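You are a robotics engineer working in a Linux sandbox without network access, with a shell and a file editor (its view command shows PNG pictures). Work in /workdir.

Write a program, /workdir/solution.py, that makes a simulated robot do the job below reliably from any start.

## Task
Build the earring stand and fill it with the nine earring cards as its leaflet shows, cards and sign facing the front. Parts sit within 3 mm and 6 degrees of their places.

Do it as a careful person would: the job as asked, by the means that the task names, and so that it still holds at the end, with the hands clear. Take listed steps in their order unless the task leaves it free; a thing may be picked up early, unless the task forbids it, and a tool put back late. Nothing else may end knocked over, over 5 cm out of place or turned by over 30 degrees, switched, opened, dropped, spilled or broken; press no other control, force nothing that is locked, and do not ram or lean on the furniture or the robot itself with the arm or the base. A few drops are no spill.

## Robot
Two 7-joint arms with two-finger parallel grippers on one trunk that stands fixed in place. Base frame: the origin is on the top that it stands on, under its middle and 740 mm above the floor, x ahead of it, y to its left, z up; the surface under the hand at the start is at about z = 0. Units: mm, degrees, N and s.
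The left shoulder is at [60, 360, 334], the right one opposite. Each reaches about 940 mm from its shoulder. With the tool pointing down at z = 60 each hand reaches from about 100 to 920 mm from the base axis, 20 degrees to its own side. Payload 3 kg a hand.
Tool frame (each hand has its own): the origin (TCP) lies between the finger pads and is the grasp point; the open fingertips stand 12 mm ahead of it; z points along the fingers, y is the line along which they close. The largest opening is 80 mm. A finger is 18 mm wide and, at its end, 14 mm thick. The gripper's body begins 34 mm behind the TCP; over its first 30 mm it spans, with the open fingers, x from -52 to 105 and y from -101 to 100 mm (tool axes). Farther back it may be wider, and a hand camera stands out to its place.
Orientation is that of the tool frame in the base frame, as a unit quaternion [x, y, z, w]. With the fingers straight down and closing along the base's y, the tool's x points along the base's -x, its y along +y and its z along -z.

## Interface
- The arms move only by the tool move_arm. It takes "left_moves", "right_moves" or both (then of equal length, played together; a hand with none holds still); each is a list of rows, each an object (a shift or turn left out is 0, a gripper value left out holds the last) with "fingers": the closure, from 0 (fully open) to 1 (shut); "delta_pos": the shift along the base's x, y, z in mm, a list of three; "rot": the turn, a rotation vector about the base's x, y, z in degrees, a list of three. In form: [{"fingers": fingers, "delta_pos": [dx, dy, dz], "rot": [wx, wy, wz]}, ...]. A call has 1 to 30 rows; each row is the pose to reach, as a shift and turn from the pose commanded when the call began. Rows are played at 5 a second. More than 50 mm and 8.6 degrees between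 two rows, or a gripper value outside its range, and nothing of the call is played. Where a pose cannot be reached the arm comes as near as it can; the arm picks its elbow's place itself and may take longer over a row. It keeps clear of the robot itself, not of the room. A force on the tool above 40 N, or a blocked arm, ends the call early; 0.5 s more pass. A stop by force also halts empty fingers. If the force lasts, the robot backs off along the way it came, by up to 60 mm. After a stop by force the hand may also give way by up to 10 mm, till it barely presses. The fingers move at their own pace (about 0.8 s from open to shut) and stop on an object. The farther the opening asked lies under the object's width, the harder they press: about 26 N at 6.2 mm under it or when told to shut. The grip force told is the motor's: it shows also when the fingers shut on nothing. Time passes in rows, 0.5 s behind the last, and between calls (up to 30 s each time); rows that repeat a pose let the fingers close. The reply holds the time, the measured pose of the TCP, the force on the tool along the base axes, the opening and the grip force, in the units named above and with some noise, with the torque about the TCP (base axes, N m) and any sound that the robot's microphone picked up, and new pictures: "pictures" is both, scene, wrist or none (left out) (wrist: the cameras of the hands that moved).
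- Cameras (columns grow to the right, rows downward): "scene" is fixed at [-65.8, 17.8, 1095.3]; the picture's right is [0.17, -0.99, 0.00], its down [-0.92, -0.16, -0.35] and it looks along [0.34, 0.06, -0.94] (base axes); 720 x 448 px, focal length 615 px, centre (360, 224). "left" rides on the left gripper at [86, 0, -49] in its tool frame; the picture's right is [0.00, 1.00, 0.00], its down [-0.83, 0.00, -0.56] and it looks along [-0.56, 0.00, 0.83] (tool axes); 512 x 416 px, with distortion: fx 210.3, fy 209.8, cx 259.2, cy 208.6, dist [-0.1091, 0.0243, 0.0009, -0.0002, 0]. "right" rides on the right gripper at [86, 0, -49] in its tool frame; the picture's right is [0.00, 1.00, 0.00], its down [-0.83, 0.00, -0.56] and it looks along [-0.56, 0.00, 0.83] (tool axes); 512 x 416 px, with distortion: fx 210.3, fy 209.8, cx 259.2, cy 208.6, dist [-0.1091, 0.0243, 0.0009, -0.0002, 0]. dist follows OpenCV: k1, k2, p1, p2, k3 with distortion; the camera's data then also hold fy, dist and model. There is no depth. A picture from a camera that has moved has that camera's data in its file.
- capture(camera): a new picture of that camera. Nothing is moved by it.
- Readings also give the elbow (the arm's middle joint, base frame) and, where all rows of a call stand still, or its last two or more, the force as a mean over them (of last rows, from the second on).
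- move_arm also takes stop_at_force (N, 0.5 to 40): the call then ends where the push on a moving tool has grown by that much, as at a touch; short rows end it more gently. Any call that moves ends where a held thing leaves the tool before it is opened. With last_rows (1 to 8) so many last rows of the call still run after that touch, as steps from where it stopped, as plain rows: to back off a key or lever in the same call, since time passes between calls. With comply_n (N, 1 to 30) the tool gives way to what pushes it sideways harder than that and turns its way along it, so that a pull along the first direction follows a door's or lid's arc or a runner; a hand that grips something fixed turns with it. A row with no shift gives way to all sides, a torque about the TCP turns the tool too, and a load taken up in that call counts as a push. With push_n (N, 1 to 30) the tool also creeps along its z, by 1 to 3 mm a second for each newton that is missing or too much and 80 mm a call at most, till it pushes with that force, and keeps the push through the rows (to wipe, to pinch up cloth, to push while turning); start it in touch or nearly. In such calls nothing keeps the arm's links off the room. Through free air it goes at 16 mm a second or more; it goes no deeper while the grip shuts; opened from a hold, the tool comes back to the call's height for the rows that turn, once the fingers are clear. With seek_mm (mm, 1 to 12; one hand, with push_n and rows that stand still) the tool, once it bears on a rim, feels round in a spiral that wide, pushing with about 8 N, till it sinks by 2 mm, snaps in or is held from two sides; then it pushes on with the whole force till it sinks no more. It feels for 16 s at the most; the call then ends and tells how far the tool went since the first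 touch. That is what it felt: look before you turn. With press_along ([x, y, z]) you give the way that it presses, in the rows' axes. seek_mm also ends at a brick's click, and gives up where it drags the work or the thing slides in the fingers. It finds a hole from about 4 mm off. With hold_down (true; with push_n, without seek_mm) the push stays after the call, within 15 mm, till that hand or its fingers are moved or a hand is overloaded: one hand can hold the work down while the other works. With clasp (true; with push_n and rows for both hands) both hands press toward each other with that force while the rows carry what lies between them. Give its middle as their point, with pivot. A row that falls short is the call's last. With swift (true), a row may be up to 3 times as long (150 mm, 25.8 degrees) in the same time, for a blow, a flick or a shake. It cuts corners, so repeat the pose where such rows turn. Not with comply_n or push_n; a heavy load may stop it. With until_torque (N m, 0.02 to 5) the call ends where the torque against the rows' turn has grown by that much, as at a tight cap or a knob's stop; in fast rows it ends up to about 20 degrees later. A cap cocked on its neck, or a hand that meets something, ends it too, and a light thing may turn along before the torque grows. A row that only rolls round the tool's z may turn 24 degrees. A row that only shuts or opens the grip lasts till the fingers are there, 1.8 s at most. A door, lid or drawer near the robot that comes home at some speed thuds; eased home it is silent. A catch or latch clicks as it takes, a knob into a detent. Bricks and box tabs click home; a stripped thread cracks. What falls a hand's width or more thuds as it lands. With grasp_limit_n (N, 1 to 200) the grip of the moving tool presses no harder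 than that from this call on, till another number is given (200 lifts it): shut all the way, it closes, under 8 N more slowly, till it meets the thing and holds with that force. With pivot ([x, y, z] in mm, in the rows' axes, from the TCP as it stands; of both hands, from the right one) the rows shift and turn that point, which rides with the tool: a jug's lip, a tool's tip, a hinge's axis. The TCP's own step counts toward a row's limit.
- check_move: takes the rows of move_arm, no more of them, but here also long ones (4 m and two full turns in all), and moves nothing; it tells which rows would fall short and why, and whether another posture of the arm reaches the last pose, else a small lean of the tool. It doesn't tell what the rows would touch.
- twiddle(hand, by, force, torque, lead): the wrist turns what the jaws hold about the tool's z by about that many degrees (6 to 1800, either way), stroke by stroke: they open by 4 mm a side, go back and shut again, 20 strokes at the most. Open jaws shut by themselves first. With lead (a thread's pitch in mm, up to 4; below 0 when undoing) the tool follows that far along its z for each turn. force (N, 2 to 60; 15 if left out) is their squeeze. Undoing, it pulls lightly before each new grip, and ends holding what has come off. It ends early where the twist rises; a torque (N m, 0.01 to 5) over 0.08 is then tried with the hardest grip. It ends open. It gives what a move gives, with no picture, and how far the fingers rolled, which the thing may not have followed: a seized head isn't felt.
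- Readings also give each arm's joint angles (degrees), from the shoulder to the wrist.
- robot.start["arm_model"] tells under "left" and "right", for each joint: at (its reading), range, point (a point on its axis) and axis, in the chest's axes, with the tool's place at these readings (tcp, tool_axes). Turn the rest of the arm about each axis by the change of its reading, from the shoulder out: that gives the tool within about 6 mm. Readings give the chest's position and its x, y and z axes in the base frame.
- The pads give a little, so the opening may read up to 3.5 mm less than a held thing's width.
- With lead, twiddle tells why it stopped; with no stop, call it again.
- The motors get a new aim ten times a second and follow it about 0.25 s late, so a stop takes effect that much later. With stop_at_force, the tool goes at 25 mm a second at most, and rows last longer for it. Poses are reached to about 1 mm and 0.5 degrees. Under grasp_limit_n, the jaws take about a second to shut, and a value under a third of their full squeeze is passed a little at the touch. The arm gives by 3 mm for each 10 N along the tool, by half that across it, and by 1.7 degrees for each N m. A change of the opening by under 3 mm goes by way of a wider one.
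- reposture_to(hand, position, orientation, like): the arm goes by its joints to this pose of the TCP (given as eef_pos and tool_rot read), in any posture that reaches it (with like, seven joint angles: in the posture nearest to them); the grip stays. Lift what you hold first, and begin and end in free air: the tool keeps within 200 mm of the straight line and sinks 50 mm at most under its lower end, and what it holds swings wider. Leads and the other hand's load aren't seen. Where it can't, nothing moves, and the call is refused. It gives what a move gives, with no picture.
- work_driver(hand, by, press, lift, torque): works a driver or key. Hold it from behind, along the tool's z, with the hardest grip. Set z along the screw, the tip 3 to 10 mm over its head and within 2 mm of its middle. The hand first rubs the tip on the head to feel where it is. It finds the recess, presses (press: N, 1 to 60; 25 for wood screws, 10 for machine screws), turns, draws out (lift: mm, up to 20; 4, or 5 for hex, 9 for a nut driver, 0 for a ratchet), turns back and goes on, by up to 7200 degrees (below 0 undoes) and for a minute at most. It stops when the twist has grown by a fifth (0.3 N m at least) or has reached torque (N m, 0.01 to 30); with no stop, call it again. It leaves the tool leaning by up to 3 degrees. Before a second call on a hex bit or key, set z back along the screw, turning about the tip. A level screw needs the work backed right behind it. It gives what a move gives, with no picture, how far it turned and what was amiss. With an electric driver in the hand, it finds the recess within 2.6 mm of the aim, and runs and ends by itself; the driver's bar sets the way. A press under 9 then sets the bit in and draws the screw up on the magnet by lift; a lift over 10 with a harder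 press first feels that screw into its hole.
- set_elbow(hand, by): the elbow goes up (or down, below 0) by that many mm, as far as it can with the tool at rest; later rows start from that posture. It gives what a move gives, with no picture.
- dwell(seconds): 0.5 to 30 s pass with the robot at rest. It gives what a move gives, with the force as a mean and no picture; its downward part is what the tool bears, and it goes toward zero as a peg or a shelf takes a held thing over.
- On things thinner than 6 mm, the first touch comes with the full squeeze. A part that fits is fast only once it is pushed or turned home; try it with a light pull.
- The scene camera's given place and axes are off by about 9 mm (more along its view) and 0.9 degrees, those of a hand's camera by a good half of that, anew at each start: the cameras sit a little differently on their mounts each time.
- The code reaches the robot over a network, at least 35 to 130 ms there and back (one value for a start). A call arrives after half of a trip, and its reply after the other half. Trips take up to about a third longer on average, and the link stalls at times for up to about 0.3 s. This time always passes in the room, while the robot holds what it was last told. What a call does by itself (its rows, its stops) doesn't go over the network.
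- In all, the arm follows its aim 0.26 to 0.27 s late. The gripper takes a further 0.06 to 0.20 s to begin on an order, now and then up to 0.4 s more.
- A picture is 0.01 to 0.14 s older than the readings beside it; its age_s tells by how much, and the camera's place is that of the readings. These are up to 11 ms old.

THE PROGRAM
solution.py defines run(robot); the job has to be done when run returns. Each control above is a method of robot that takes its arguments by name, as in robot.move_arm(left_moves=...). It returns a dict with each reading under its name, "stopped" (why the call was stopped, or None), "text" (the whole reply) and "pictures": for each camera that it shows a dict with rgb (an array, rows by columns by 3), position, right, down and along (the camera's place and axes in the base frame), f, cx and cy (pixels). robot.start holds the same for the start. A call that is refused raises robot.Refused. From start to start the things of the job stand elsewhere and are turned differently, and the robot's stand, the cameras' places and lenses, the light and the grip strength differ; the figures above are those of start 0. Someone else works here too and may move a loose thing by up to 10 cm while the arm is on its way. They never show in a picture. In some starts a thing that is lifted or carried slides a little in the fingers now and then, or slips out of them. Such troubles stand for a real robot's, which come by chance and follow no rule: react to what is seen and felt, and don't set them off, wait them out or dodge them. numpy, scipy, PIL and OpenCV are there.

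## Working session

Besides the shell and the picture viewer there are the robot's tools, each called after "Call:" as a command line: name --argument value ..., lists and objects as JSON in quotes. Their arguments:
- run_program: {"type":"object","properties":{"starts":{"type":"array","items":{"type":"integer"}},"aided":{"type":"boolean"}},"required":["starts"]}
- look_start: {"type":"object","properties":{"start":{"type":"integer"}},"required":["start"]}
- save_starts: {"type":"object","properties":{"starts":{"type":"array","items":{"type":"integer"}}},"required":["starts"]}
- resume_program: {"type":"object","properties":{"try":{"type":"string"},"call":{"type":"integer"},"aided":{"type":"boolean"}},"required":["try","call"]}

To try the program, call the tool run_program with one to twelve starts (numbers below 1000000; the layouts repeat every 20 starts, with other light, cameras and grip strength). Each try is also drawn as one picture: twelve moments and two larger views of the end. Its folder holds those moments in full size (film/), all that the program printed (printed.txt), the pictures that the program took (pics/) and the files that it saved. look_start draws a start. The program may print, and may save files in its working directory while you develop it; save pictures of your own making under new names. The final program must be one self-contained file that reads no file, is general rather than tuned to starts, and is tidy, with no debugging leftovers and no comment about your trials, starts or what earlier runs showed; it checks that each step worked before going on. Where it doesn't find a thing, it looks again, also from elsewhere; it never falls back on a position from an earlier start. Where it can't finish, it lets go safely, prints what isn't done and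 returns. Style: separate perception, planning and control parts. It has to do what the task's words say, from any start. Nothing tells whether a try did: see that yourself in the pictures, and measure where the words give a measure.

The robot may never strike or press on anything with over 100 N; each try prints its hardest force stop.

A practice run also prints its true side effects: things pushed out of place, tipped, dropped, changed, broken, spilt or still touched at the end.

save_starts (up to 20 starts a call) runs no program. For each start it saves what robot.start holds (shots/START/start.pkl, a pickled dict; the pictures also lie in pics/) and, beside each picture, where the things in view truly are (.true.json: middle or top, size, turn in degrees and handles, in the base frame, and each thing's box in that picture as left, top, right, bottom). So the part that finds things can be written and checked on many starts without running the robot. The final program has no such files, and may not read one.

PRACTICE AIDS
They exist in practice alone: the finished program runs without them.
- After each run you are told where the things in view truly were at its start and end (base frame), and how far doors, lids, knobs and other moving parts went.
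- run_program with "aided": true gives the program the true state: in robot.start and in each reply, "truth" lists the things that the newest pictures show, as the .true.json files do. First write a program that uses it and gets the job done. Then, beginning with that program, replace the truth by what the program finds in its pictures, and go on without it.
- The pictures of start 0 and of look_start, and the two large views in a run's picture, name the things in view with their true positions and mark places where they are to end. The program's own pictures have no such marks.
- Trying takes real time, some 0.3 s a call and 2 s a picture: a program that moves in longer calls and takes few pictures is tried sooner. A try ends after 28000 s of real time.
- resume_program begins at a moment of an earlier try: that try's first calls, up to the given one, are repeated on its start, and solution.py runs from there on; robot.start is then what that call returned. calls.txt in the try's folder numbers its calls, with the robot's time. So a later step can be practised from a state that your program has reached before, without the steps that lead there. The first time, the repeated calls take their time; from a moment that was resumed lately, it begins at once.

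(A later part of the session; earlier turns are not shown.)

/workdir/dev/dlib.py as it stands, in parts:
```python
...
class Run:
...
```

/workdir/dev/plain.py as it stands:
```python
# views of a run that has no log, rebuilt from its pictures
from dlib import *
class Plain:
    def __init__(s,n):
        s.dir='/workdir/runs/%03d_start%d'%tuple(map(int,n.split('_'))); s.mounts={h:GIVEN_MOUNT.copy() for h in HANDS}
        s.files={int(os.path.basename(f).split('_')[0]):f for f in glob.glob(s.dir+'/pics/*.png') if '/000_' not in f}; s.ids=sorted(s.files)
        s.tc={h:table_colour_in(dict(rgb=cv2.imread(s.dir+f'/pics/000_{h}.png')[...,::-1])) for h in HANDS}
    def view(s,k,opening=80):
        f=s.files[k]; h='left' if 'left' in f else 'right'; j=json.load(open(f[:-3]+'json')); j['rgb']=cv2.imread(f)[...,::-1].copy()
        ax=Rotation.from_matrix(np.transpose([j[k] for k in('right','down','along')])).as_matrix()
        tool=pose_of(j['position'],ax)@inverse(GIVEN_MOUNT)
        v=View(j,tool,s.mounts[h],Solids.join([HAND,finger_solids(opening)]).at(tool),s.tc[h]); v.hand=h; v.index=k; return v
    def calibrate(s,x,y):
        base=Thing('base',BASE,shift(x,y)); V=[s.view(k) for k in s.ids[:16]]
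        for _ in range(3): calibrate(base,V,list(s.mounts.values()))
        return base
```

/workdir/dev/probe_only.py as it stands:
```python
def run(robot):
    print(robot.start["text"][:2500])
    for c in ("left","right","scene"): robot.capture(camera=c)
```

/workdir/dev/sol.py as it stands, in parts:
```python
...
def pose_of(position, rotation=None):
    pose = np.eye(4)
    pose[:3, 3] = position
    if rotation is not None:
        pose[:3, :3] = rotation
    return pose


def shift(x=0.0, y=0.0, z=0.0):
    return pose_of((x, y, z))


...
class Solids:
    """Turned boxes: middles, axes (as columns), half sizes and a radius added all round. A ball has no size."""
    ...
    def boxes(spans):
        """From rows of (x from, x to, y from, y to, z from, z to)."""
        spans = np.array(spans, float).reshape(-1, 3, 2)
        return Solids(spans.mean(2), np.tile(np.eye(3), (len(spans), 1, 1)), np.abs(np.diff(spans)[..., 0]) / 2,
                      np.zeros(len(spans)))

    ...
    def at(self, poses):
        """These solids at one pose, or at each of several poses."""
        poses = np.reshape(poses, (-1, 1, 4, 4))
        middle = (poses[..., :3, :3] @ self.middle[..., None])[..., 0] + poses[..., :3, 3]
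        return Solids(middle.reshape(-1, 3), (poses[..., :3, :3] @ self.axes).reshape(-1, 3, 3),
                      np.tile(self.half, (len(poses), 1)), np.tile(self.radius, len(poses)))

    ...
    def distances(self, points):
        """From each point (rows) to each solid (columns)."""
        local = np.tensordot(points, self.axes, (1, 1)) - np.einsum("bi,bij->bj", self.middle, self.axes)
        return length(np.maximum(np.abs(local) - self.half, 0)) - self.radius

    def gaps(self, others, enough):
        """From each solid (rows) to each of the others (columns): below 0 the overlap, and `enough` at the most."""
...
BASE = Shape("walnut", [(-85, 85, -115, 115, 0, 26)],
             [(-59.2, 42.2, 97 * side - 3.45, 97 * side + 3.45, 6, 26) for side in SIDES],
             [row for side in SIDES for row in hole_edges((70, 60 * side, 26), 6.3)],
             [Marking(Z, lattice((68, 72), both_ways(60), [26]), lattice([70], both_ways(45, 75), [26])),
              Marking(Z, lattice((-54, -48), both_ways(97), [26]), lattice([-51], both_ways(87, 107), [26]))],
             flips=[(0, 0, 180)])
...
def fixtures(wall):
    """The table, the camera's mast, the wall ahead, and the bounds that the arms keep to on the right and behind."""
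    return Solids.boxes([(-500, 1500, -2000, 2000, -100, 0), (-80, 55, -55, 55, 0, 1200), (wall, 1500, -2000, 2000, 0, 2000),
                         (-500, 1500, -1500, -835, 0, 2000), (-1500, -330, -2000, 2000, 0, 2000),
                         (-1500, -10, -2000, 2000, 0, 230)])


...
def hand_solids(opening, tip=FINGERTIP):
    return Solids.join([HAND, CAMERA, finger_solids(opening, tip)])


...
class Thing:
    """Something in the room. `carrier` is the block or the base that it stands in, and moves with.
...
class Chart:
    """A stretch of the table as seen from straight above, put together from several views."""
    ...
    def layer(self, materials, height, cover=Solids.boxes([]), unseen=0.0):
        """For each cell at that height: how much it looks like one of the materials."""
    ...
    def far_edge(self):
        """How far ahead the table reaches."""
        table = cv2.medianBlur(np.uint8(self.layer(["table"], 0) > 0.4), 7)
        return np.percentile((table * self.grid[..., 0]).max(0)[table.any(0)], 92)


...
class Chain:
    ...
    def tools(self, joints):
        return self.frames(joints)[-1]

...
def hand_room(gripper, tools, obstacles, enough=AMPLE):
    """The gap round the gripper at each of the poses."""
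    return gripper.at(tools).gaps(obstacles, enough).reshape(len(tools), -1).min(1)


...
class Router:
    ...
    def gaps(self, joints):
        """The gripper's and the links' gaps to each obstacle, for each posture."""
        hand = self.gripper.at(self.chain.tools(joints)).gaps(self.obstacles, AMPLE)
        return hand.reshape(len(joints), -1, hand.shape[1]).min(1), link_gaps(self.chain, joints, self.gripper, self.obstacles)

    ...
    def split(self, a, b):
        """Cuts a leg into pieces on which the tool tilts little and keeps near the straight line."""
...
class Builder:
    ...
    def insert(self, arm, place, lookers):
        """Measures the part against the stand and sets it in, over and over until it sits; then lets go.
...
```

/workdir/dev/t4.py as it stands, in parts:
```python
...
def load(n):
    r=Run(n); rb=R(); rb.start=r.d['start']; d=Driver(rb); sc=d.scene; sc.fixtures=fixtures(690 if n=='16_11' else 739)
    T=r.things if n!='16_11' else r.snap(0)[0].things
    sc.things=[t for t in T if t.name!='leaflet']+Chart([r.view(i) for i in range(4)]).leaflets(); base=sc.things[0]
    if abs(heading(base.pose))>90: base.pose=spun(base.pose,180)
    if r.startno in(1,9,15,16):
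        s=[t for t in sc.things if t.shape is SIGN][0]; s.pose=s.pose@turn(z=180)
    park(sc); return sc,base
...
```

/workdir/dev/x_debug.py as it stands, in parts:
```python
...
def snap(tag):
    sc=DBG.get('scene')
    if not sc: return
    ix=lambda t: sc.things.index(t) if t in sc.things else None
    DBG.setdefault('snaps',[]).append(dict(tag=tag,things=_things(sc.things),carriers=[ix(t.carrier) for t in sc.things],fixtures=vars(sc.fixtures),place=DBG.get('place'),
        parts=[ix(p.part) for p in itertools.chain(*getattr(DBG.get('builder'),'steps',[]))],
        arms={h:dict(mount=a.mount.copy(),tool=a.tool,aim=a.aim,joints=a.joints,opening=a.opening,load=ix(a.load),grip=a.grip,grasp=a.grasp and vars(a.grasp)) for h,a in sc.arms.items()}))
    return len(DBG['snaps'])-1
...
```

```bash
cd /workdir; ls runs/056_start230/pics; grep -n "def fixtures" -A12 dev/src/*.py; python3 -c "
import cv2,numpy as np,glob
d='runs/056_start230/'
f=sorted(glob.glob(d+'pics/*left.png'))[-1]; g=sorted(glob.glob(d+'pics/*scene.png'))[-1]
a=cv2.resize(cv2.imread(f),(551,448)); b=cv2.imread(g); c=cv2.imread(d+'film.png')[600:,:1271]
cv2.imwrite('view/a.png',np.vstack([np.hstack([a,b]),c]))"; dev/py - <<'E'
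import sys; sys.path.insert(0,'dev')
from plain import *
p=Plain('55_230'); base=Thing('base',BASE,shift(330,-20)); V=[p.view(k) for k in p.ids[:10]]
for _ in range(2): calibrate(base,V,list(p.mounts.values()))
print('far edge',Chart(V).far_edge())
tool=pose_of([700.6,521.8,642.4],Rotation.from_quat([0.246,0.561,-0.323,0.722]).as_matrix())
h=hand_solids(78).at(tool)
for x in range(740,860,10): print(x,h.gaps(Solids.boxes([(x,1500,-1500,1500,0,2000)]),100).min().round(0),end='; ')
print()
for d in sorted(glob.glob('runs/0[45]*_start*/dbg.pkl')):
    n,s=d.split('/')[1].split('_start')
    if int(s)%20==10:
        r=Run(f'{int(n)}_{s}'); sc,_,_=r.snap(len(r.d['snaps'])-1); print(n,s,sc.fixtures.distances([(600,500,640)]).min()+600)
E
```

```text
300_left.json
300_left.png
301_right.json
301_right.png
302_scene.json
302_scene.png
dev/src/10_shapes.py:146:def fixtures(wall):
dev/src/10_shapes.py-147-    """The table, the camera's mast, the wall ahead, and the bounds that the arms keep to on the right and behind."""
dev/src/10_shapes.py-148-    return Solids.boxes([(-500, 1500, -2000, 2000, -100, 0), (-80, 55, -55, 55, 0, 1200), (wall, 1500, -2000, 2000, 0, 2000),
dev/src/10_shapes.py-149-                         (-500, 1500, -1500, -835, 0, 2000), (-1500, -330, -2000, 2000, 0, 2000),
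dev/src/10_shapes.py-150-                         (-1500, -10, -2000, 2000, 0, 230)])
dev/src/10_shapes.py-151-
dev/src/10_shapes.py-152-
dev/src/10_shapes.py-153-def finger_solids(opening, tip=FINGERTIP):
dev/src/10_shapes.py-154-    spans = ((0, 14, -7, tip), (6, 21, -15, -7), (12, 27, -36, -15))
dev/src/10_shapes.py-155-    return Solids.boxes([(-10, 10, side * (opening / 2 + inner), side * (opening / 2 + outer), back, front)
dev/src/10_shapes.py-156-                         for side in SIDES for inner, outer, back, front in spans])
dev/src/10_shapes.py-157-
dev/src/10_shapes.py-158-
far edge 747.0
740 -12.0; 750 -2.0; 760 8.0; 770 18.0; 780 28.0; 790 38.0; 800 48.0; 810 58.0; 820 68.0; 830 78.0; 840 88.0; 850 98.0; 
042 90 739.0
047 150 739.0
049 190 739.0
```

View /workdir/view/a.png

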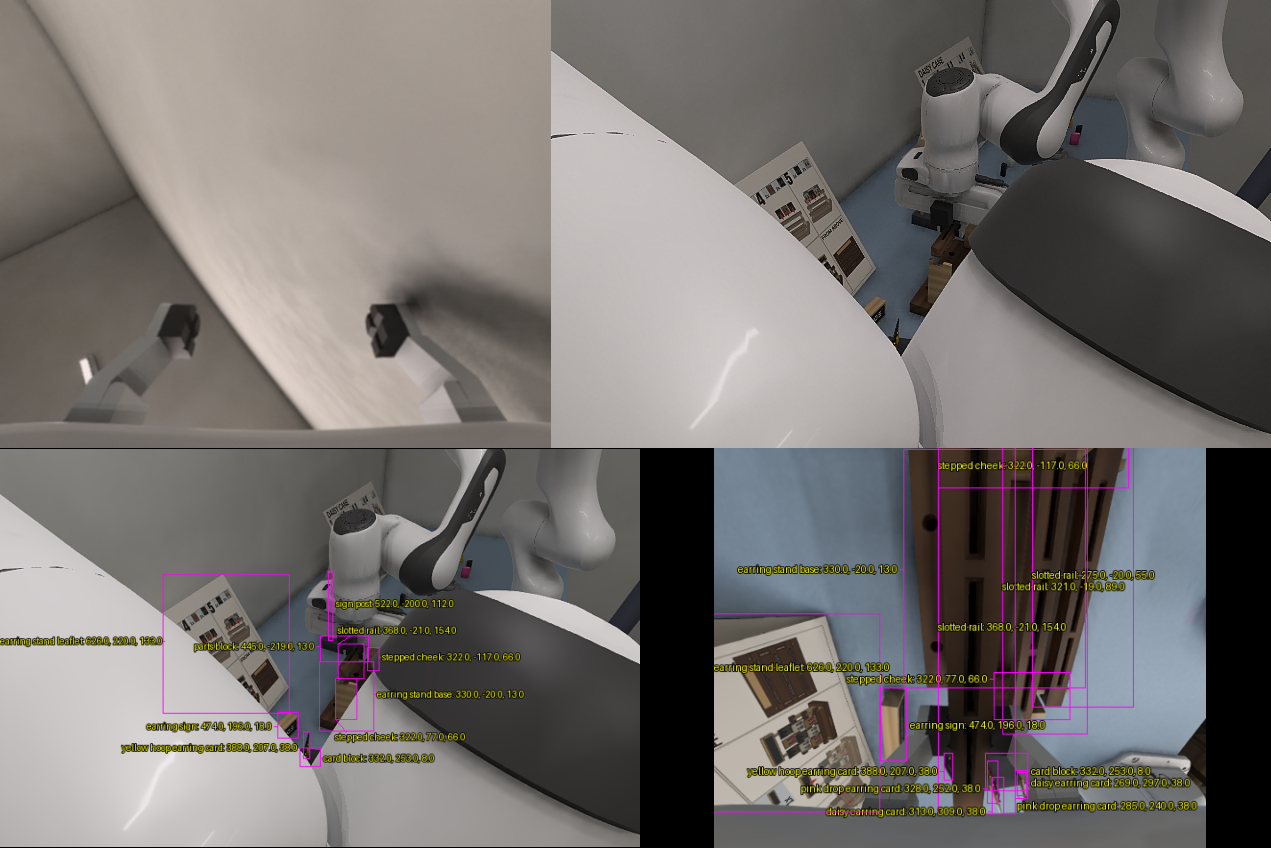

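```bash
cd /workdir; cat > solution.py <<'E'
def run(robot):
    print([l for l in robot.start["text"].splitlines() if not l.startswith(("right","chest"))])
E
cat dev/t19.py | head -50
```

```text
# replay all logged find_fallen first looks: t19.py run-globs
from dlib import *
import re
def cases(pats,per=3):
    for pat in pats:
        for d in sorted(glob.glob('runs/'+pat)):
            L=open(d+'/dbg.txt').read().splitlines(); r=None; seen={}
            for i,l in enumerate(L):
                if not l.startswith('NOTE find_fallen'): continue
                key=l.split('call')[0]; seen[key]=seen.get(key,0)+1
                f=next((x for x in L[i+1:i+40] if x.startswith(' fit')),None)
                if seen[key]>per or not f: continue
                r=r or Run(d[6:8]+'_'+d.split('start')[1])
                yield r,int(l.split()[-1]),np.array(re.search(r'\[(.*?)\]',l).group(1).split(),float),eval(re.search(r'\[.*?\]',f).group(0))
if __name__=='__main__':
  n=[0]; _l=sol.locate
  def loc(*a,**k): n[0]+=1; return _l(*a,**k)
  sol.locate=loc
  for r,snap,mid,vs in cases(sys.argv[1:]):
    sc,_,_=r.snap(snap); V=[r.view(i) for i in vs]; part=min(sc.things,key=lambda t:length(t.middle-mid))
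    others=[t for t in sc.things if t is not part]; t=time.time(); n[0]=0
    chart=Chart(V,part.middle[:2]-288,part.middle[:2]+288)
    F=best_fits(part,likely_poses(part,chart,others,sc.fixtures),V,sc.things); t=time.time()-t
    T=[x['centre'] for k,T in r.d['truth'] if k==vs[0] for x in T if all(w in x['name'] for w in part.name.split())]
    if F: part.pose=F[0]
    print(r.dir[-11:],snap,part.name,'t %.1f fits %d'%(t,n[0]),len(F) and 'agree %.2f off %.0f'%(agreement([part],V,sc.things),length(part.middle-T).min()))
```

Call:
resume_program --try "055_start230" --call 255

```text
start 230: the program ran to its end; ended at 427 s after 0 calls; force stops 0; side effects: ds rail2 is still touched; picture: runs/057_start230/film.png
truly, at the start (base frame, mm): stepped cheek middle [422.0, -197.0, 66.0], turned -92.0 degrees; sign post middle [522.0, -201.0, 112.0], turned -92.0 degrees; stepped cheek middle [420.0, -240.0, 66.0], turned -92.0 degrees; sign post middle [520.0, -244.0, 112.0], turned -92.0 degrees; slotted rail middle [414.0, -305.0, 10.0], turned -2.0 degrees; slotted rail middle [356.0, -350.0, 10.0], turned 3.0 degrees; slotted rail middle [320.0, -436.0, 10.0], turned -6.0 degrees; earring sign middle [474.0, 196.0, 18.0], turned -98.0 degrees; pink drop earring card middle [285.0, 240.0, 38.0], turned -75.0 degrees; daisy earring card middle [269.0, 297.0, 38.0], turned -75.0 degrees; pink drop earring card middle [328.0, 252.0, 38.0], turned -75.0 degrees; daisy earring card middle [313.0, 309.0, 38.0], turned -75.0 degrees; yellow hoop earring card middle [301.0, 183.0, 38.0], turned -75.0 degrees; daisy earring card middle [356.0, 321.0, 38.0], turned -75.0 degrees; yellow hoop earring card middle [344.0, 195.0, 38.0], turned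 -75.0 degrees; pink drop earring card middle [372.0, 264.0, 38.0], turned -75.0 degrees
truly, at the end (base frame, mm): stepped cheek middle [322.0, 77.0, 66.0], turned -90.0 degrees; sign post middle [522.0, -200.0, 112.0], turned -92.0 degrees; stepped cheek middle [322.0, -117.0, 66.0], turned -90.0 degrees; slotted rail middle [275.0, -20.0, 55.0], turned 90.0 degrees; slotted rail middle [321.0, -19.0, 89.0], turned 90.0 degrees; slotted rail middle [368.0, -20.0, 155.0], turned 90.0 degrees; earring sign middle [474.0, 196.0, 18.0], turned -98.0 degrees; pink drop earring card middle [285.0, 240.0, 38.0], turned -75.0 degrees; daisy earring card middle [269.0, 297.0, 38.0], turned -75.0 degrees; pink drop earring card middle [328.0, 252.0, 38.0], turned -75.0 degrees; daisy earring card middle [313.0, 309.0, 38.0], turned -75.0 degrees; yellow hoop earring card middle [301.0, 183.0, 38.0], turned -75.0 degrees; yellow hoop earring card middle [344.0, 195.0, 38.0], turned -75.0 degrees; yellow hoop earring card middle [388.0, 207.0, 38.0], turned -75.0 degrees; earring stand base middle [330.0, -20.0, 13.0], turned -90.0 degrees; card block middle [332.0, 253.0, 8.0], turned -75.0 degrees
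['t: 426.5', 'left_eef_pos: [645.0, 549.8, 765.3]', 'left_tool_rot: [0.319, 0.469, 0.099, 0.818]', 'left_wrist_force: [1.2, -0.1, -0.1]', 'left_torque: [0.03, 0.03, 0.0]', 'left_width: 79.4', 'left_grasp_force: 0.1', 'left_joint angles: [-94.6, 70.1, 122.2, 108.8, 11.1, 1.3, -110.6]', 'left_elbow: [108.0, 647.1, 480.7]']
```

Call:
resume_program --try "055_start230" --call 256

```text
start 230: the program ran to its end; ended at 428 s after 0 calls; force stops 0; side effects: ds rail2 is still touched; picture: runs/058_start230/film.png
truly, at the start (base frame, mm): stepped cheek middle [422.0, -197.0, 66.0], turned -92.0 degrees; sign post middle [522.0, -201.0, 112.0], turned -92.0 degrees; stepped cheek middle [420.0, -240.0, 66.0], turned -92.0 degrees; sign post middle [520.0, -244.0, 112.0], turned -92.0 degrees; slotted rail middle [414.0, -305.0, 10.0], turned -2.0 degrees; slotted rail middle [356.0, -350.0, 10.0], turned 3.0 degrees; slotted rail middle [320.0, -436.0, 10.0], turned -6.0 degrees; earring sign middle [474.0, 196.0, 18.0], turned -98.0 degrees; pink drop earring card middle [285.0, 240.0, 38.0], turned -75.0 degrees; daisy earring card middle [269.0, 297.0, 38.0], turned -75.0 degrees; pink drop earring card middle [328.0, 252.0, 38.0], turned -75.0 degrees; daisy earring card middle [313.0, 309.0, 38.0], turned -75.0 degrees; yellow hoop earring card middle [301.0, 183.0, 38.0], turned -75.0 degrees; daisy earring card middle [356.0, 321.0, 38.0], turned -75.0 degrees; yellow hoop earring card middle [344.0, 195.0, 38.0], turned -75.0 degrees; pink drop earring card middle [372.0, 264.0, 38.0], turned -75.0 degrees
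truly, at the end (base frame, mm): stepped cheek middle [322.0, 77.0, 66.0], turned -90.0 degrees; sign post middle [522.0, -200.0, 112.0], turned -92.0 degrees; stepped cheek middle [322.0, -117.0, 66.0], turned -90.0 degrees; slotted rail middle [275.0, -20.0, 55.0], turned 90.0 degrees; slotted rail middle [321.0, -19.0, 89.0], turned 90.0 degrees; slotted rail middle [368.0, -21.0, 155.0], turned 90.0 degrees; earring sign middle [474.0, 196.0, 18.0], turned -98.0 degrees; pink drop earring card middle [285.0, 240.0, 38.0], turned -75.0 degrees; daisy earring card middle [269.0, 297.0, 38.0], turned -75.0 degrees; pink drop earring card middle [328.0, 252.0, 38.0], turned -75.0 degrees; daisy earring card middle [313.0, 309.0, 38.0], turned -75.0 degrees; yellow hoop earring card middle [301.0, 183.0, 38.0], turned -75.0 degrees; daisy earring card middle [356.0, 321.0, 38.0], turned -75.0 degrees; yellow hoop earring card middle [344.0, 195.0, 38.0], turned -75.0 degrees; pink drop earring card middle [372.0, 264.0, 38.0], turned -75.0 degrees; yellow hoop earring card middle [388.0, 207.0, 38.0], turned -75.0 degrees
['t: 427.6', 'left_eef_pos: [613.1, 618.2, 706.4]', 'left_tool_rot: [0.163, 0.521, -0.016, 0.838]', 'left_wrist_force: [1.2, -0.1, 0.0]', 'left_torque: [0.04, 0.04, 0.0]', 'left_width: 79.4', 'left_grasp_force: 0.1', 'left_joint angles: [-100.9, 80.3, 122.9, 117.9, 18.1, -6.3, -101.3]', 'left_elbow: [72.0, 672.1, 429.7]']
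```

```bash
cd /workdir; cp solution.py dev/probe_only.py; cp dev/final_054.py solution.py; cat dev/src/30_kinematics.py
```

```text
# ======================================================================================================
# Planning
# ======================================================================================================

UPPER_ARM = np.array([82.5, 0.0, 316.0])
FOREARM = np.array([-82.5, 0.0, 384.0])
WRIST_OFFSET = 88.0
TOOL_LENGTH = 207.0
# The arms keep out of postures that reach round the mast, lean far back or bend the hand back onto the forearm.
WORKING_RANGE = np.array([(-115, 115), (-60, 180), (-130, 130), (0, 180), (-125, 125), (-22, 180), (-360, 360)], float)
PARKED = np.array([0.0, -45, 0, 95, 0, 110, -30])
SHOWING = np.array([42.0, -15, 0, 105, 0, 90, 42])


def spin(axis, degrees):
    """Rotation matrices about y (axis 1) or z (axis 2)."""
    cos, sin = np.cos(np.radians(degrees)), np.sin(np.radians(degrees))
    i, j = (axis + 1) % 3, (axis + 2) % 3
    matrices = np.zeros((len(degrees), 3, 3))
    matrices[:, axis, axis] = 1
    matrices[:, i, i], matrices[:, i, j], matrices[:, j, i], matrices[:, j, j] = cos, -sin, sin, cos
    return matrices


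class Chain:
    """The kinematics of one arm, in terms of its joint readings."""

    def __init__(self, model, chest):
        self.shoulder = np.add(model["point"][0], chest)
        self.signs = np.array([np.sign(model["axis"][0][2]), 1.0] * 4)[:7]
        self.low, self.high = np.clip(np.transpose(model["range"]), *WORKING_RANGE.T)

    def frames(self, joints):
        q = np.reshape(joints, (-1, 7)) * self.signs
        first = spin(2, q[:, 0])
        upper = first @ spin(1, q[:, 1]) @ spin(2, q[:, 2])
        fore = upper @ spin(1, q[:, 3])
        last = fore @ spin(2, q[:, 4]) @ spin(1, q[:, 5])
        elbow = self.shoulder + upper @ UPPER_ARM
        wrist = elbow + fore @ FOREARM
        tool = np.tile(np.eye(4), (len(q), 1, 1))
        tool[:, :3, :3] = last @ spin(2, q[:, 6])
        tool[:, :3, 3] = wrist + last @ (-WRIST_OFFSET, 0, TOOL_LENGTH)
        return first, upper, fore, last, elbow, wrist, tool

    def tools(self, joints):
        return self.frames(joints)[-1]

    def balls(self, joints):
        """Balls (x, y, z, radius) that fill the moving links, from the shoulder to the flange."""
        first, upper, fore, last, elbow, wrist, _ = self.frames(joints)
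        aside = self.signs[0] * Y
        balls = [(self.shoulder + y * first @ aside + z * upper @ Z, 58) for y, z in
                 ((-76, 0), (-25, 0), (25, 0), (76, 0), (30, 65), (0, 125), (0, 180), (0, 240))]
        balls += [(elbow + upper @ ((-40, 0, -40) + 35 * aside), 55), (elbow + fore @ ((-40, 0, 40) - 35 * aside), 55)]
        balls += [(elbow + y * upper @ aside, 55) for y in (-58, 0, 58)]
        balls += [(wrist - last @ (12 * aside), 52), (wrist - last @ ((44, 0, 8) + 4 * aside), 55)]
        balls += [(wrist + y * last @ aside - z * fore @ Z, r) for y, z, r in
                  ((0, 305, 58), (0, 230, 58), (45, 180, 42), (78, 130, 32), (90, 75, 34), (82, 0, 52), (15, 0, 54))]
        balls += [(wrist + last @ (-WRIST_OFFSET, 0, z), r) for z, r in ((-35, 49), (15, 49), (70, 52))]
        return np.stack([np.c_[middle, np.full(len(middle), radius)] for middle, radius in balls], 1)

    def are_alike(self, joints, others):
        return length(np.diff(self.balls([joints, others]), axis=0)).max() < 40

    def foot(self):
        """Balls that fill the column under the shoulder, with the room that the robot keeps round it."""
        return np.array([(*self.shoulder[:2], z, radius) for z, radius in ((15, 105), (75, 96), (115, 92), (220, 58), (270, 66))])

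    def postures(self, tool):
        """All the postures that reach the pose, for a fine row of angles of the last joint."""
        q7 = np.arange(self.low[6], self.high[6], 2.0) * self.signs[6]
        last = tool[:3, :3] @ spin(2, -q7)
        reach = tool[:3, 3] - last @ (-WRIST_OFFSET, 0, TOOL_LENGTH) - self.shoulder
        a, b = np.linalg.norm(UPPER_ARM), np.linalg.norm(FOREARM)
        with np.errstate(invalid="ignore"):
            q4 = np.degrees(np.arccos((dot(reach, reach) - a * a - b * b) / (2 * a * b))
                            + np.arcsin(UPPER_ARM[0] / a) - np.arcsin(FOREARM[0] / b))
            in_fore = spin(1, -q4) @ UPPER_ARM + FOREARM
            in_last = np.einsum("nij,ni->nj", last, reach)
            swing = np.degrees(np.arccos(in_fore[:, 2] / np.hypot(in_last[:, 0], in_last[:, 2])))
        found = []
        for side in (1, -1):
            q6 = side * swing - np.degrees(np.arctan2(in_last[:, 0], in_last[:, 2]))
            rolled = np.einsum("nij,nj->ni", spin(1, q6), in_last) * np.sign(in_fore[:, :1])
            q5 = -np.degrees(np.arctan2(rolled[:, 1], rolled[:, 0]))
            upper = last @ spin(1, -q6) @ spin(2, -q5) @ spin(1, -q4)
            for lean in (1, -1):
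                q1 = np.degrees(np.arctan2(lean * upper[:, 1, 2], lean * upper[:, 0, 2]))
                q2 = lean * np.degrees(np.arccos(np.clip(upper[:, 2, 2], -1, 1)))
                q3 = np.degrees(np.arctan2(lean * upper[:, 2, 1], -lean * upper[:, 2, 0]))
                found.append(np.stack([q1, q2, q3, q4, q5, q6, q7], 1) * self.signs)
        found = np.concatenate(found)
        return found[np.all((found > self.low + 1) & (found < self.high - 1), axis=1)]

    def strain(self, joints):
        """How awkward postures are: near the joints' ends, stretched out, or with the elbow far back or aside."""
        room = np.minimum(joints - self.low, self.high - joints)
        room[:, 3] = np.minimum(room[:, 3], (joints[:, 3] - 35) / 4)
        return (4 * np.sum(np.maximum(1 - room / (20, 20, 20, 10, 20, 12, 20), 0) ** 2, axis=1)
                + (joints[:, 2] / 80) ** 2 + (joints[:, 4] / 90) ** 2 + ((joints[:, 6] + 45) / 300) ** 2)


@dataclass(eq=False)
class Arm:
    """What is known of one arm. `aim` is the commanded pose, `grip` the pose of the load in the tool frame;
    `knocks` are the postures in which it has met something on its way."""
    hand: str
    chain: Chain
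    mount: np.ndarray = field(default_factory=GIVEN_MOUNT.copy)
    tool: np.ndarray = None
    aim: np.ndarray = None
    joints: np.ndarray = None
    opening: float = WIDEST
    force: np.ndarray = None
    load: Thing = None
    grip: np.ndarray = None
    grasp: "Grasp" = None
    knocks: list = field(default_factory=list)

    @property
    def side(self):
        return np.sign(self.chain.shoulder[1])

    @property
    def held(self):
        """The grasp as the load now lies in it."""
        slid = max(apart(self.grasp.pose, inverse(self.grip))) > 2.5
        return replace(self.grasp, pose=inverse(self.grip)) if slid else self.grasp

    def gripper(self):
        """The hand and its load, in the tool frame."""
        load = [self.load.shape.solids.at(self.grip)] if self.load else []
        return Solids.join([hand_solids(self.opening)] + load)

    def solids(self, joints=None, margin=0.0):
        """The arm as it stands or in a given posture, with a margin round its links."""
        tool = self.tool if joints is None else self.chain.tools(joints)
        links = np.r_[self.chain.foot(), self.chain.balls(self.joints if joints is None else joints)[0]]
        return Solids.join([Solids.balls(links).grown(margin), hand_solids(self.opening).at(tool)])


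@dataclass
class Scene:
    arms: dict
    fixtures: Solids = None
    things: list = field(default_factory=list)
    meeting_y: float = 0.0

    def partner(self, arm):
        return self.arms[OTHER[arm.hand]]

    def loaded_arm(self):
        return next((arm for arm in self.arms.values() if arm.load), None)

    def group(self, thing):
        """The thing's carrier with all that it carries."""
        carrier = thing.carrier or thing
        return [carrier] + [other for other in self.things if other.carrier is carrier]

    def obstacles(self, arm, without=(), partner_postures=None):
        """What the arm has to keep clear of. The other arm counts as it stands, or in the given postures."""
        things = [thing for thing in self.things if thing is not arm.load and thing not in without]
        partner = [self.partner(arm).solids(joints, 8.0) for joints in partner_postures or [None]]
        return Solids.join([self.fixtures, solids_of(things), *partner])
```

```bash
cd /workdir; dev/py - <<'E'
import sys; sys.path.insert(0,'dev')
from plain import *
sc,_,_=Run('49_190').snap(15); ch=sc.arms['left'].chain
z=np.array([-94.6, 70.1, 122.2, 108.8, 11.1, 1.3, -110.6]);a=np.array([-100.9, 80.3, 122.9, 117.9, 18.1, -6.3, -101.3]); b=np.array([-94.3, 61.8, 106.0, 101.5, 44.9, 34.1, -96.4])
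W=Solids.boxes([(742,1500,-1500,1500,0,2000)])
print(hand_room(hand_solids(80),ch.tools([z,a]),W,200))
for s in np.arange(0,3,.25):
    T=ch.tools(a+s*(b-a)); print(s,T[0,:3,3].round(0),hand_room(hand_solids(80),T,W,200).round(0),(T[0,2,:3]@ch.tools(a)[0,2,:3]).round(2))
p=Plain('55_230'); base=Thing('base',BASE,shift(330,-20)); V=[p.view(k) for k in p.ids[:10]]
for _ in range(2): calibrate(base,V,list(p.mounts.values()))
c=Chart(V); L=c.layer(['table'],0); table=cv2.medianBlur(np.uint8(L>0.4),7)
e=(table*c.grid[...,0]).max(0)[table.any(0)]; print(np.percentile(e,[50,60,70,80,85,90,92,94,96,98,100]))
cv2.imwrite('view/a.png',cv2.resize(np.uint8(L*255)[::-1,::-1],None,fx=2,fy=2))
import collections
w=collections.defaultdict(list)
for d in sorted(glob.glob('runs/04[2-9]_start*/dbg.pkl')):
    n,s=d.split('/')[1].split('_start')
    D=pickle.load(open(d,'rb'))
    if D['snaps']: w[int(s)%20].append(int(Solids(**D['snaps'][-1]['fixtures']).distances([(600,500,640)]).min()+600))
print(sorted(w.items()))
E
```

```text
[ 72.34 103.6 ]
0.0 [613. 619. 707.] [104.] 1.0
0.25 [650. 589. 680.] [58.] 0.99
0.5 [676. 562. 659.] [26.] 0.98
0.75 [692. 540. 646.] [4.] 0.96
1.0 [700. 522. 643.] [-9.] 0.95
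1.25 [702. 509. 649.] [-20.] 0.94
1.5 [698. 500. 666.] [-26.] 0.94
1.75 [688. 493. 691.] [-24.] 0.94
2.0 [670. 487. 724.] [-16.] 0.96
2.25 [646. 480. 763.] [0.] 0.97
2.5 [612. 471. 804.] [26.] 0.99
2.75 [570. 459. 845.] [50.] 1.0
[531.  736.2 744.  744.  747.  747.  747.  747.  747.  747.  747. ]
[(0, [742, 739, 742, 742]), (1, [739, 739, 739]), (2, [742, 739, 742, 742, 742]), (3, [739, 739, 739]), (4, [739, 739, 742]), (5, [739, 739, 739]), (6, [739, 739, 739, 739]), (7, [739, 739, 742]), (8, [739, 742, 742]), (9, [742, 739, 739, 742]), (10, [739, 739, 739]), (11, [691, 691, 691, 691]), (12, [739, 739, 739, 742, 739, 742]), (13, [739, 739]), (14, [739, 739, 739, 739, 742]), (15, [739, 739, 739, 739]), (16, [739, 742, 739]), (17, [742, 739, 739, 742]), (18, [739, 739, 739]), (19, [739, 739, 739, 742])]
```

View /workdir/view/a.png

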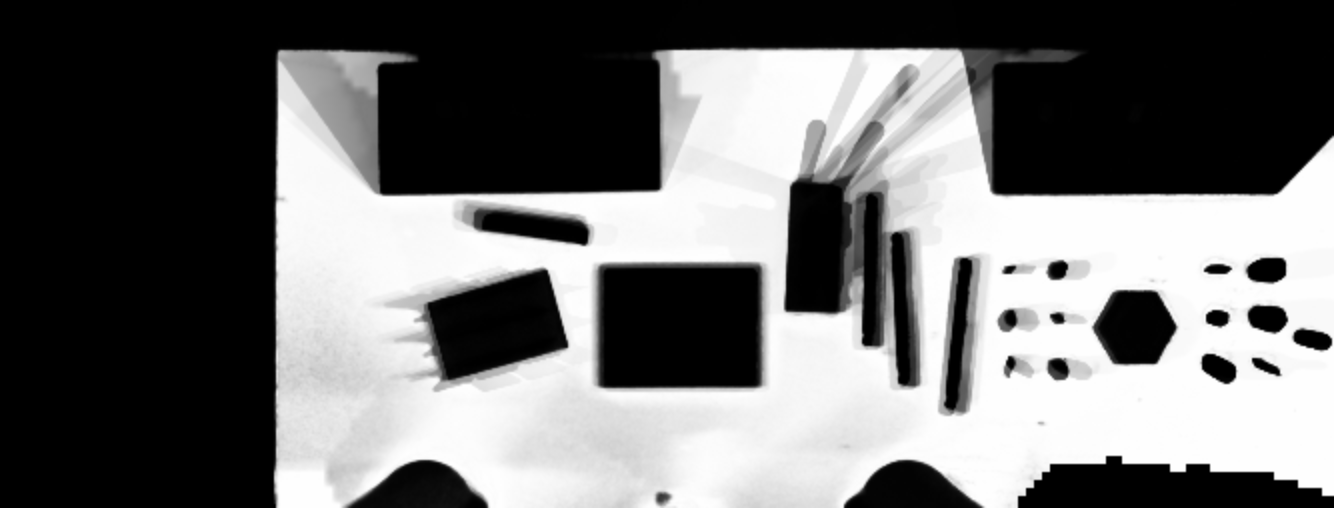

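```bash
cd /workdir; grep -n -i "reposture\|turn_joints" -A6 dev/x_debug.py | head -50; cat runs/04[0-9]_*/dbg.txt runs/05[0-3]_*/dbg.txt | awk '{print $1}' | grep -v "^fit" | sort | uniq -c | sort -rn | head -20
```

```text
27:            if k=='reposture_to' and not rep['stopped'] and DBG.get('scene') and np.abs(np.diff(DBG['scene'].arms[kw['hand']].chain.balls(np.array([kw['like'],rec['after'][kw['hand']]])),axis=0)).max()>25: P('NOTE unlike',s.n,np.round(kw['like']),np.round(rec['after'][kw['hand']]))
28-            if rep.get('stopped') and 'as much as was asked' not in rep['stopped']: P('STOPPED',s.n,k,rep['stopped'][:200])
29-            odd=[l for l in rep['text'].splitlines() if not l.startswith(('left_','right_','chest','t:','stopped','left joints allow','stops so far','right joints allow','head pan')) and k!='capture']
30-            if odd: P('TEXT',s.n,k,' | '.join(odd)[:200])
31-            if k=='capture' and 'truth' in rep: DBG['truth'].append((len(DBG['views']),rep['truth']))
32-            return rep
33-        return f
  11527 glide
   5868 flips
   4701 holds
   2142 ==
   1710 grip
   1599 DELIVER
   1592 FETCH
   1591 LOWER
   1505 NOTE
    209 FEEL
    177 meanF
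    170 HANDOVER
    144 TROUBLE
    129 NOVIEW
    106 NOROUTE
     95 END
     39 TEXT
     25 STOPPED
     19 wiped
     10 REFUSED
```

```bash
cd /workdir; grep "NOTE unlike" runs/0[2-5]*/dbg.txt | sed 's/runs.//; s/.dbg.txt:NOTE unlike//' | tail -40 | cut -c1-140; grep "REFUSED" runs/0[45]*/dbg.txt | cut -c1-260 | tail; sed -n 14,27p dev/x_debug.py | cut -c1-220
```

```text
049_start186 720 [-93. 56. 82. 168. 114. 19. -81.] [-94. 62. 80. 167. 117. 14. -87.]
049_start186 754 [-107. 69. 122. 150. 72. 69. 21.] [-113. 60. 124. 149. 77. 78. 19.]
049_start186 788 [-99. 85. 82. 157. 106. 3. -107.] [-99. 80. 83. 158. 104. 8. -102.]
049_start186 789 [-101. 87. 83. 159. 109. 11. -100.] [-101. 82. 84. 160. 108. 16. -96.]
049_start187 446 [15. -48. -57. 108. -21. 72. -17.] [7. -40. -55. 108. -11. 70. -25.]
049_start188 366 [-104. 86. 82. 133. 113. 26. -116.] [-104. 81. 81. 134. 114. 30. -114.]
049_start188 367 [-107. 91. 102. 147. 117. -3. -98.] [-111. 80. 103. 151. 107. 8. -81.]
049_start190 624 [-104. 73. 122. 129. 114. 4. -64.] [-127. 46. 126. 135. 112. 32. -40.]
049_start190 881 [75. -2. -27. 131. -1. 50. -41.] [52. -2. -4. 131. -0. 50. -42.]
049_start191 82 [41. 7. -30. 14. 29. 143. -16.] [34. -8. -6. 41. 11. 130. -16.]
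049_start192 305 [-5. 68. 66. 108. -4. -14. 80.] [-6. 70. 70. 108. 14. -14. 63.]
049_start192 306 [1. 59. 64. 105. -13. -12. 81.] [1. 59. 69. 105. 10. -12. 58.]
049_start192 756 [-107. 82. 98. 77. 46. 43. 110.] [-105. 60. 73. 74. 79. 60. 101.]
049_start192 858 [2. -1. 15. 139. 68. 51. -78.] [23. -1. -6. 139. 68. 51. -78.]
049_start192 859 [-2. -0. 19. 139. 71. 52. -104.] [23. -0. -6. 139. 71. 52. -104.]
049_start192 860 [-6. 1. 23. 139. 74. 52. -129.] [22. 1. -6. 139. 74. 53. -129.]
049_start192 941 [56. 41. 10. 101. -63. 152. -74.] [34. 48. 38. 99. -68. 165. -64.]
049_start194 118 [27. -52. -51. 107. -117. 19. 29.] [14. -40. -51. 103. -118. 7. 43.]
049_start194 409 [99. -1. -45. 132. -52. -2. -126.] [79. -1. -25. 132. -51. -2. -127.]
049_start194 499 [-41. 52. 122. 107. 19. 82. 50.] [-62. 30. 125. 105. 41. 93. 34.]
049_start194 568 [-107. 69. 97. 107. -57. 25. 72.] [-108. 60. 94. 109. -41. 19. 62.]
049_start194 737 [-107. 68. 122. 146. 101. 56. -19.] [-113. 60. 124. 146. 105. 64. -18.]
049_start200 666 [-107. 89. 110. 152. 117. 4. -81.] [-112. 78. 112. 155. 110. 16. -67.]
049_start200 883 [-69. 71. 76. 158. -36. -11. 6.] [-70. 73. 80. 160. -15. -11. -12.]
052_start187 492 [-36. 64. 105. 117. -77. 32. -157.] [-38. 59. 104. 117. -72. 28. -159.]
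052_start187 493 [-37. 71. 110. 113. -85. 26. -149.] [-41. 59. 105. 114. -72. 16. -153.]
053_start163 879 [24. 46. 59. 113. -117. 171. -131.] [30. 41. 52. 111. -107. 165. -125.]
053_start164 163 [-22. 1. 15. 164. -4. 31. -3.] [-1. 1. -5. 163. -4. 32. -3.]
053_start164 276 [-92. 61. 78. 166. -15. -8. 14.] [-92. 62. 84. 167. 9. -8. -4.]
053_start165 258 [-37. 66. 122. 112. -88. -14. -121.] [-41. 60. 120. 110. -88. -20. -116.]
053_start165 523 [23. -50. -82. 101. 88. 124. 51.] [22. -42. -87. 101. 95. 132. 51.]
053_start165 524 [19. -49. -68. 100. 73. 122. 38.] [11. -32. -74. 99. 87. 137. 35.]
053_start165 525 [8. -35. -56. 98. 65. 130. 19.] [1. -30. -55. 98. 70. 136. 16.]
053_start166 539 [-107. 57. 120. 101. 36. 31. 82.] [-113. 48. 118. 99. 53. 38. 73.]
053_start169 601 [-53. 2. -14. 44. -48. 28. 2.] [-80. 2. 14. 43. -51. 29. 3.]
053_start169 1437 [34. -5. -89. 166. 70. 26. -201.] [32. -10. -89. 167. 65. 22. -198.]
053_start177 278 [80. 2. -8. 165. -37. 77. -9.] [54. 2. 18. 165. -37. 77. -8.]
053_start177 764 [-85. 62. 58. 145. 83. 83. -11.] [-59. 39. 37. 145. 98. 111. -10.]
053_start177 796 [-89. 51. 122. 117. 117. -1. -59.] [-109. 34. 130. 123. 110. 17. -37.]
053_start178 342 [7. -2. 45. 133. 2. 49. -39.] [28. -2. 25. 133. 1. 49. -38.]
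runs/047_start152/dbg.txt:REFUSED 224 reposture_to it found no way there; nothing moved right [58.6, 24.6, 9.2, 89.5, -24.3, 58.6, 59.2] [58.4, 52.1, 16.3, 80.9, -36.7, 9.1, 23.0]
runs/048_start157/dbg.txt:REFUSED 208 reposture_to it found no way there; nothing moved right [-16.3, 1.7, 22.1, 128.2, -28.9, 163.3, 85.6] [-24.0, 8.5, 30.6, 132.9, -32.7, 171.0, 102.4]
runs/048_start158/dbg.txt:REFUSED 220 reposture_to it found no way there; nothing moved right [0.5, -23.0, 7.8, 142.1, 5.2, 64.5, -8.6] [17.8, -52.0, -1.8, 117.8, 17.2, 112.9, -21.7]
runs/048_start160/dbg.txt:REFUSED 218 reposture_to it found no way there; nothing moved right [0.9, -20.0, -5.5, 126.0, -111.8, -14.5, 57.4] [32.3, -4.9, -4.6, 129.9, -58.3, 10.5, 15.5]
runs/048_start174/dbg.txt:REFUSED 609 reposture_to it found no way there; nothing moved right [32.6, -14.6, 16.1, 133.5, -72.6, 147.3, -59.0] [43.4, -8.1, 15.4, 141.1, -87.3, 155.8, -64.7]
runs/048_start182/dbg.txt:REFUSED 222 reposture_to it found no way there; nothing moved left [28.9, -47.9, 21.9, 147.4, -53.6, 153.9, -124.4] [31.9, -48.8, 26.7, 156.2, -62.6, 160.3, -141.0]
runs/049_start186/dbg.txt:REFUSED 908 reposture_to it found no way there; nothing moved left [-28.1, 13.6, 41.6, 152.0, -101.5, 12.6, 20.2] [-86.8, -32.4, 56.3, 162.4, -113.0, -7.2, 38.9]
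runs/049_start186/dbg.txt:REFUSED 911 reposture_to it found no way there; nothing moved left [-85.6, -32.2, 54.5, 163.8, -107.7, -6.6, 32.6] [-22.9, -20.4, 30.5, 147.6, -56.1, 24.2, -3.1]
runs/049_start192/dbg.txt:REFUSED 73 reposture_to it found no way there; nothing moved right [8.0, -0.4, 24.2, 60.4, -33.6, 65.2, 4.1] [19.5, 21.6, 28.5, 43.4, -49.8, 42.2, 21.1]
runs/053_start167/dbg.txt:REFUSED 926 reposture_to it found no way there; nothing moved left [-29.5, -0.9, -18.0, 147.5, 45.1, 139.6, 51.1] [-39.5, 6.2, -16.2, 156.2, 52.8, 144.5, 64.6]
    DBG.setdefault('snaps',[]).append(dict(tag=tag,things=_things(sc.things),carriers=[ix(t.carrier) for t in sc.things],fixtures=vars(sc.fixtures),place=DBG.get('place'),
        parts=[ix(p.part) for p in itertools.chain(*getattr(DBG.get('builder'),'steps',[]))],
        arms={h:dict(mount=a.mount.copy(),tool=a.tool,aim=a.aim,joints=a.joints,opening=a.opening,load=ix(a.load),grip=a.grip,grasp=a.grasp and vars(a.grasp)) for h,a in sc.arms.items()}))
    return len(DBG['snaps'])-1
class _Robot:
    def __init__(s,r): s.r=r; s.start=r.start; s.Refused=r.Refused; s.n=0; s.t=0; s.last=r.start
    def __getattr__(s,k):
        def f(**kw):
            s.n+=1; rec=dict(n=s.n,k=k,kw=kw,before={h:s.last[h+'_joint angles'] for h in HANDS},snap=len(DBG.get('snaps',[]))-1); DBG.setdefault('calls',[]).append(rec)
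            try: rep=getattr(s.r,k)(**kw)
            except s.r.Refused as e: P('REFUSED',s.n,k,str(e)[:200],kw.get('hand'),s.last.get(kw.get('hand','')+'_joint angles'),np.round(kw.get('like',0),1).tolist()); raise
            s.t=rep.get('t',s.t); s.last={**s.last,**rep}
            rec.update(after={h:s.last[h+'_joint angles'] for h in HANDS},t=s.t,stopped=rep.get('stopped'),short=re.findall('arm would meet [^;]*',rep['text']))
            if k=='reposture_to' and not rep['stopped'] and DBG.get('scene') and np.abs(np.diff(DBG['scene'].arms[kw['hand']].chain.balls(np.array([kw['like'],rec['after'][kw['hand']]])),axis=0)).max()>25: P('NOTE unlike
```

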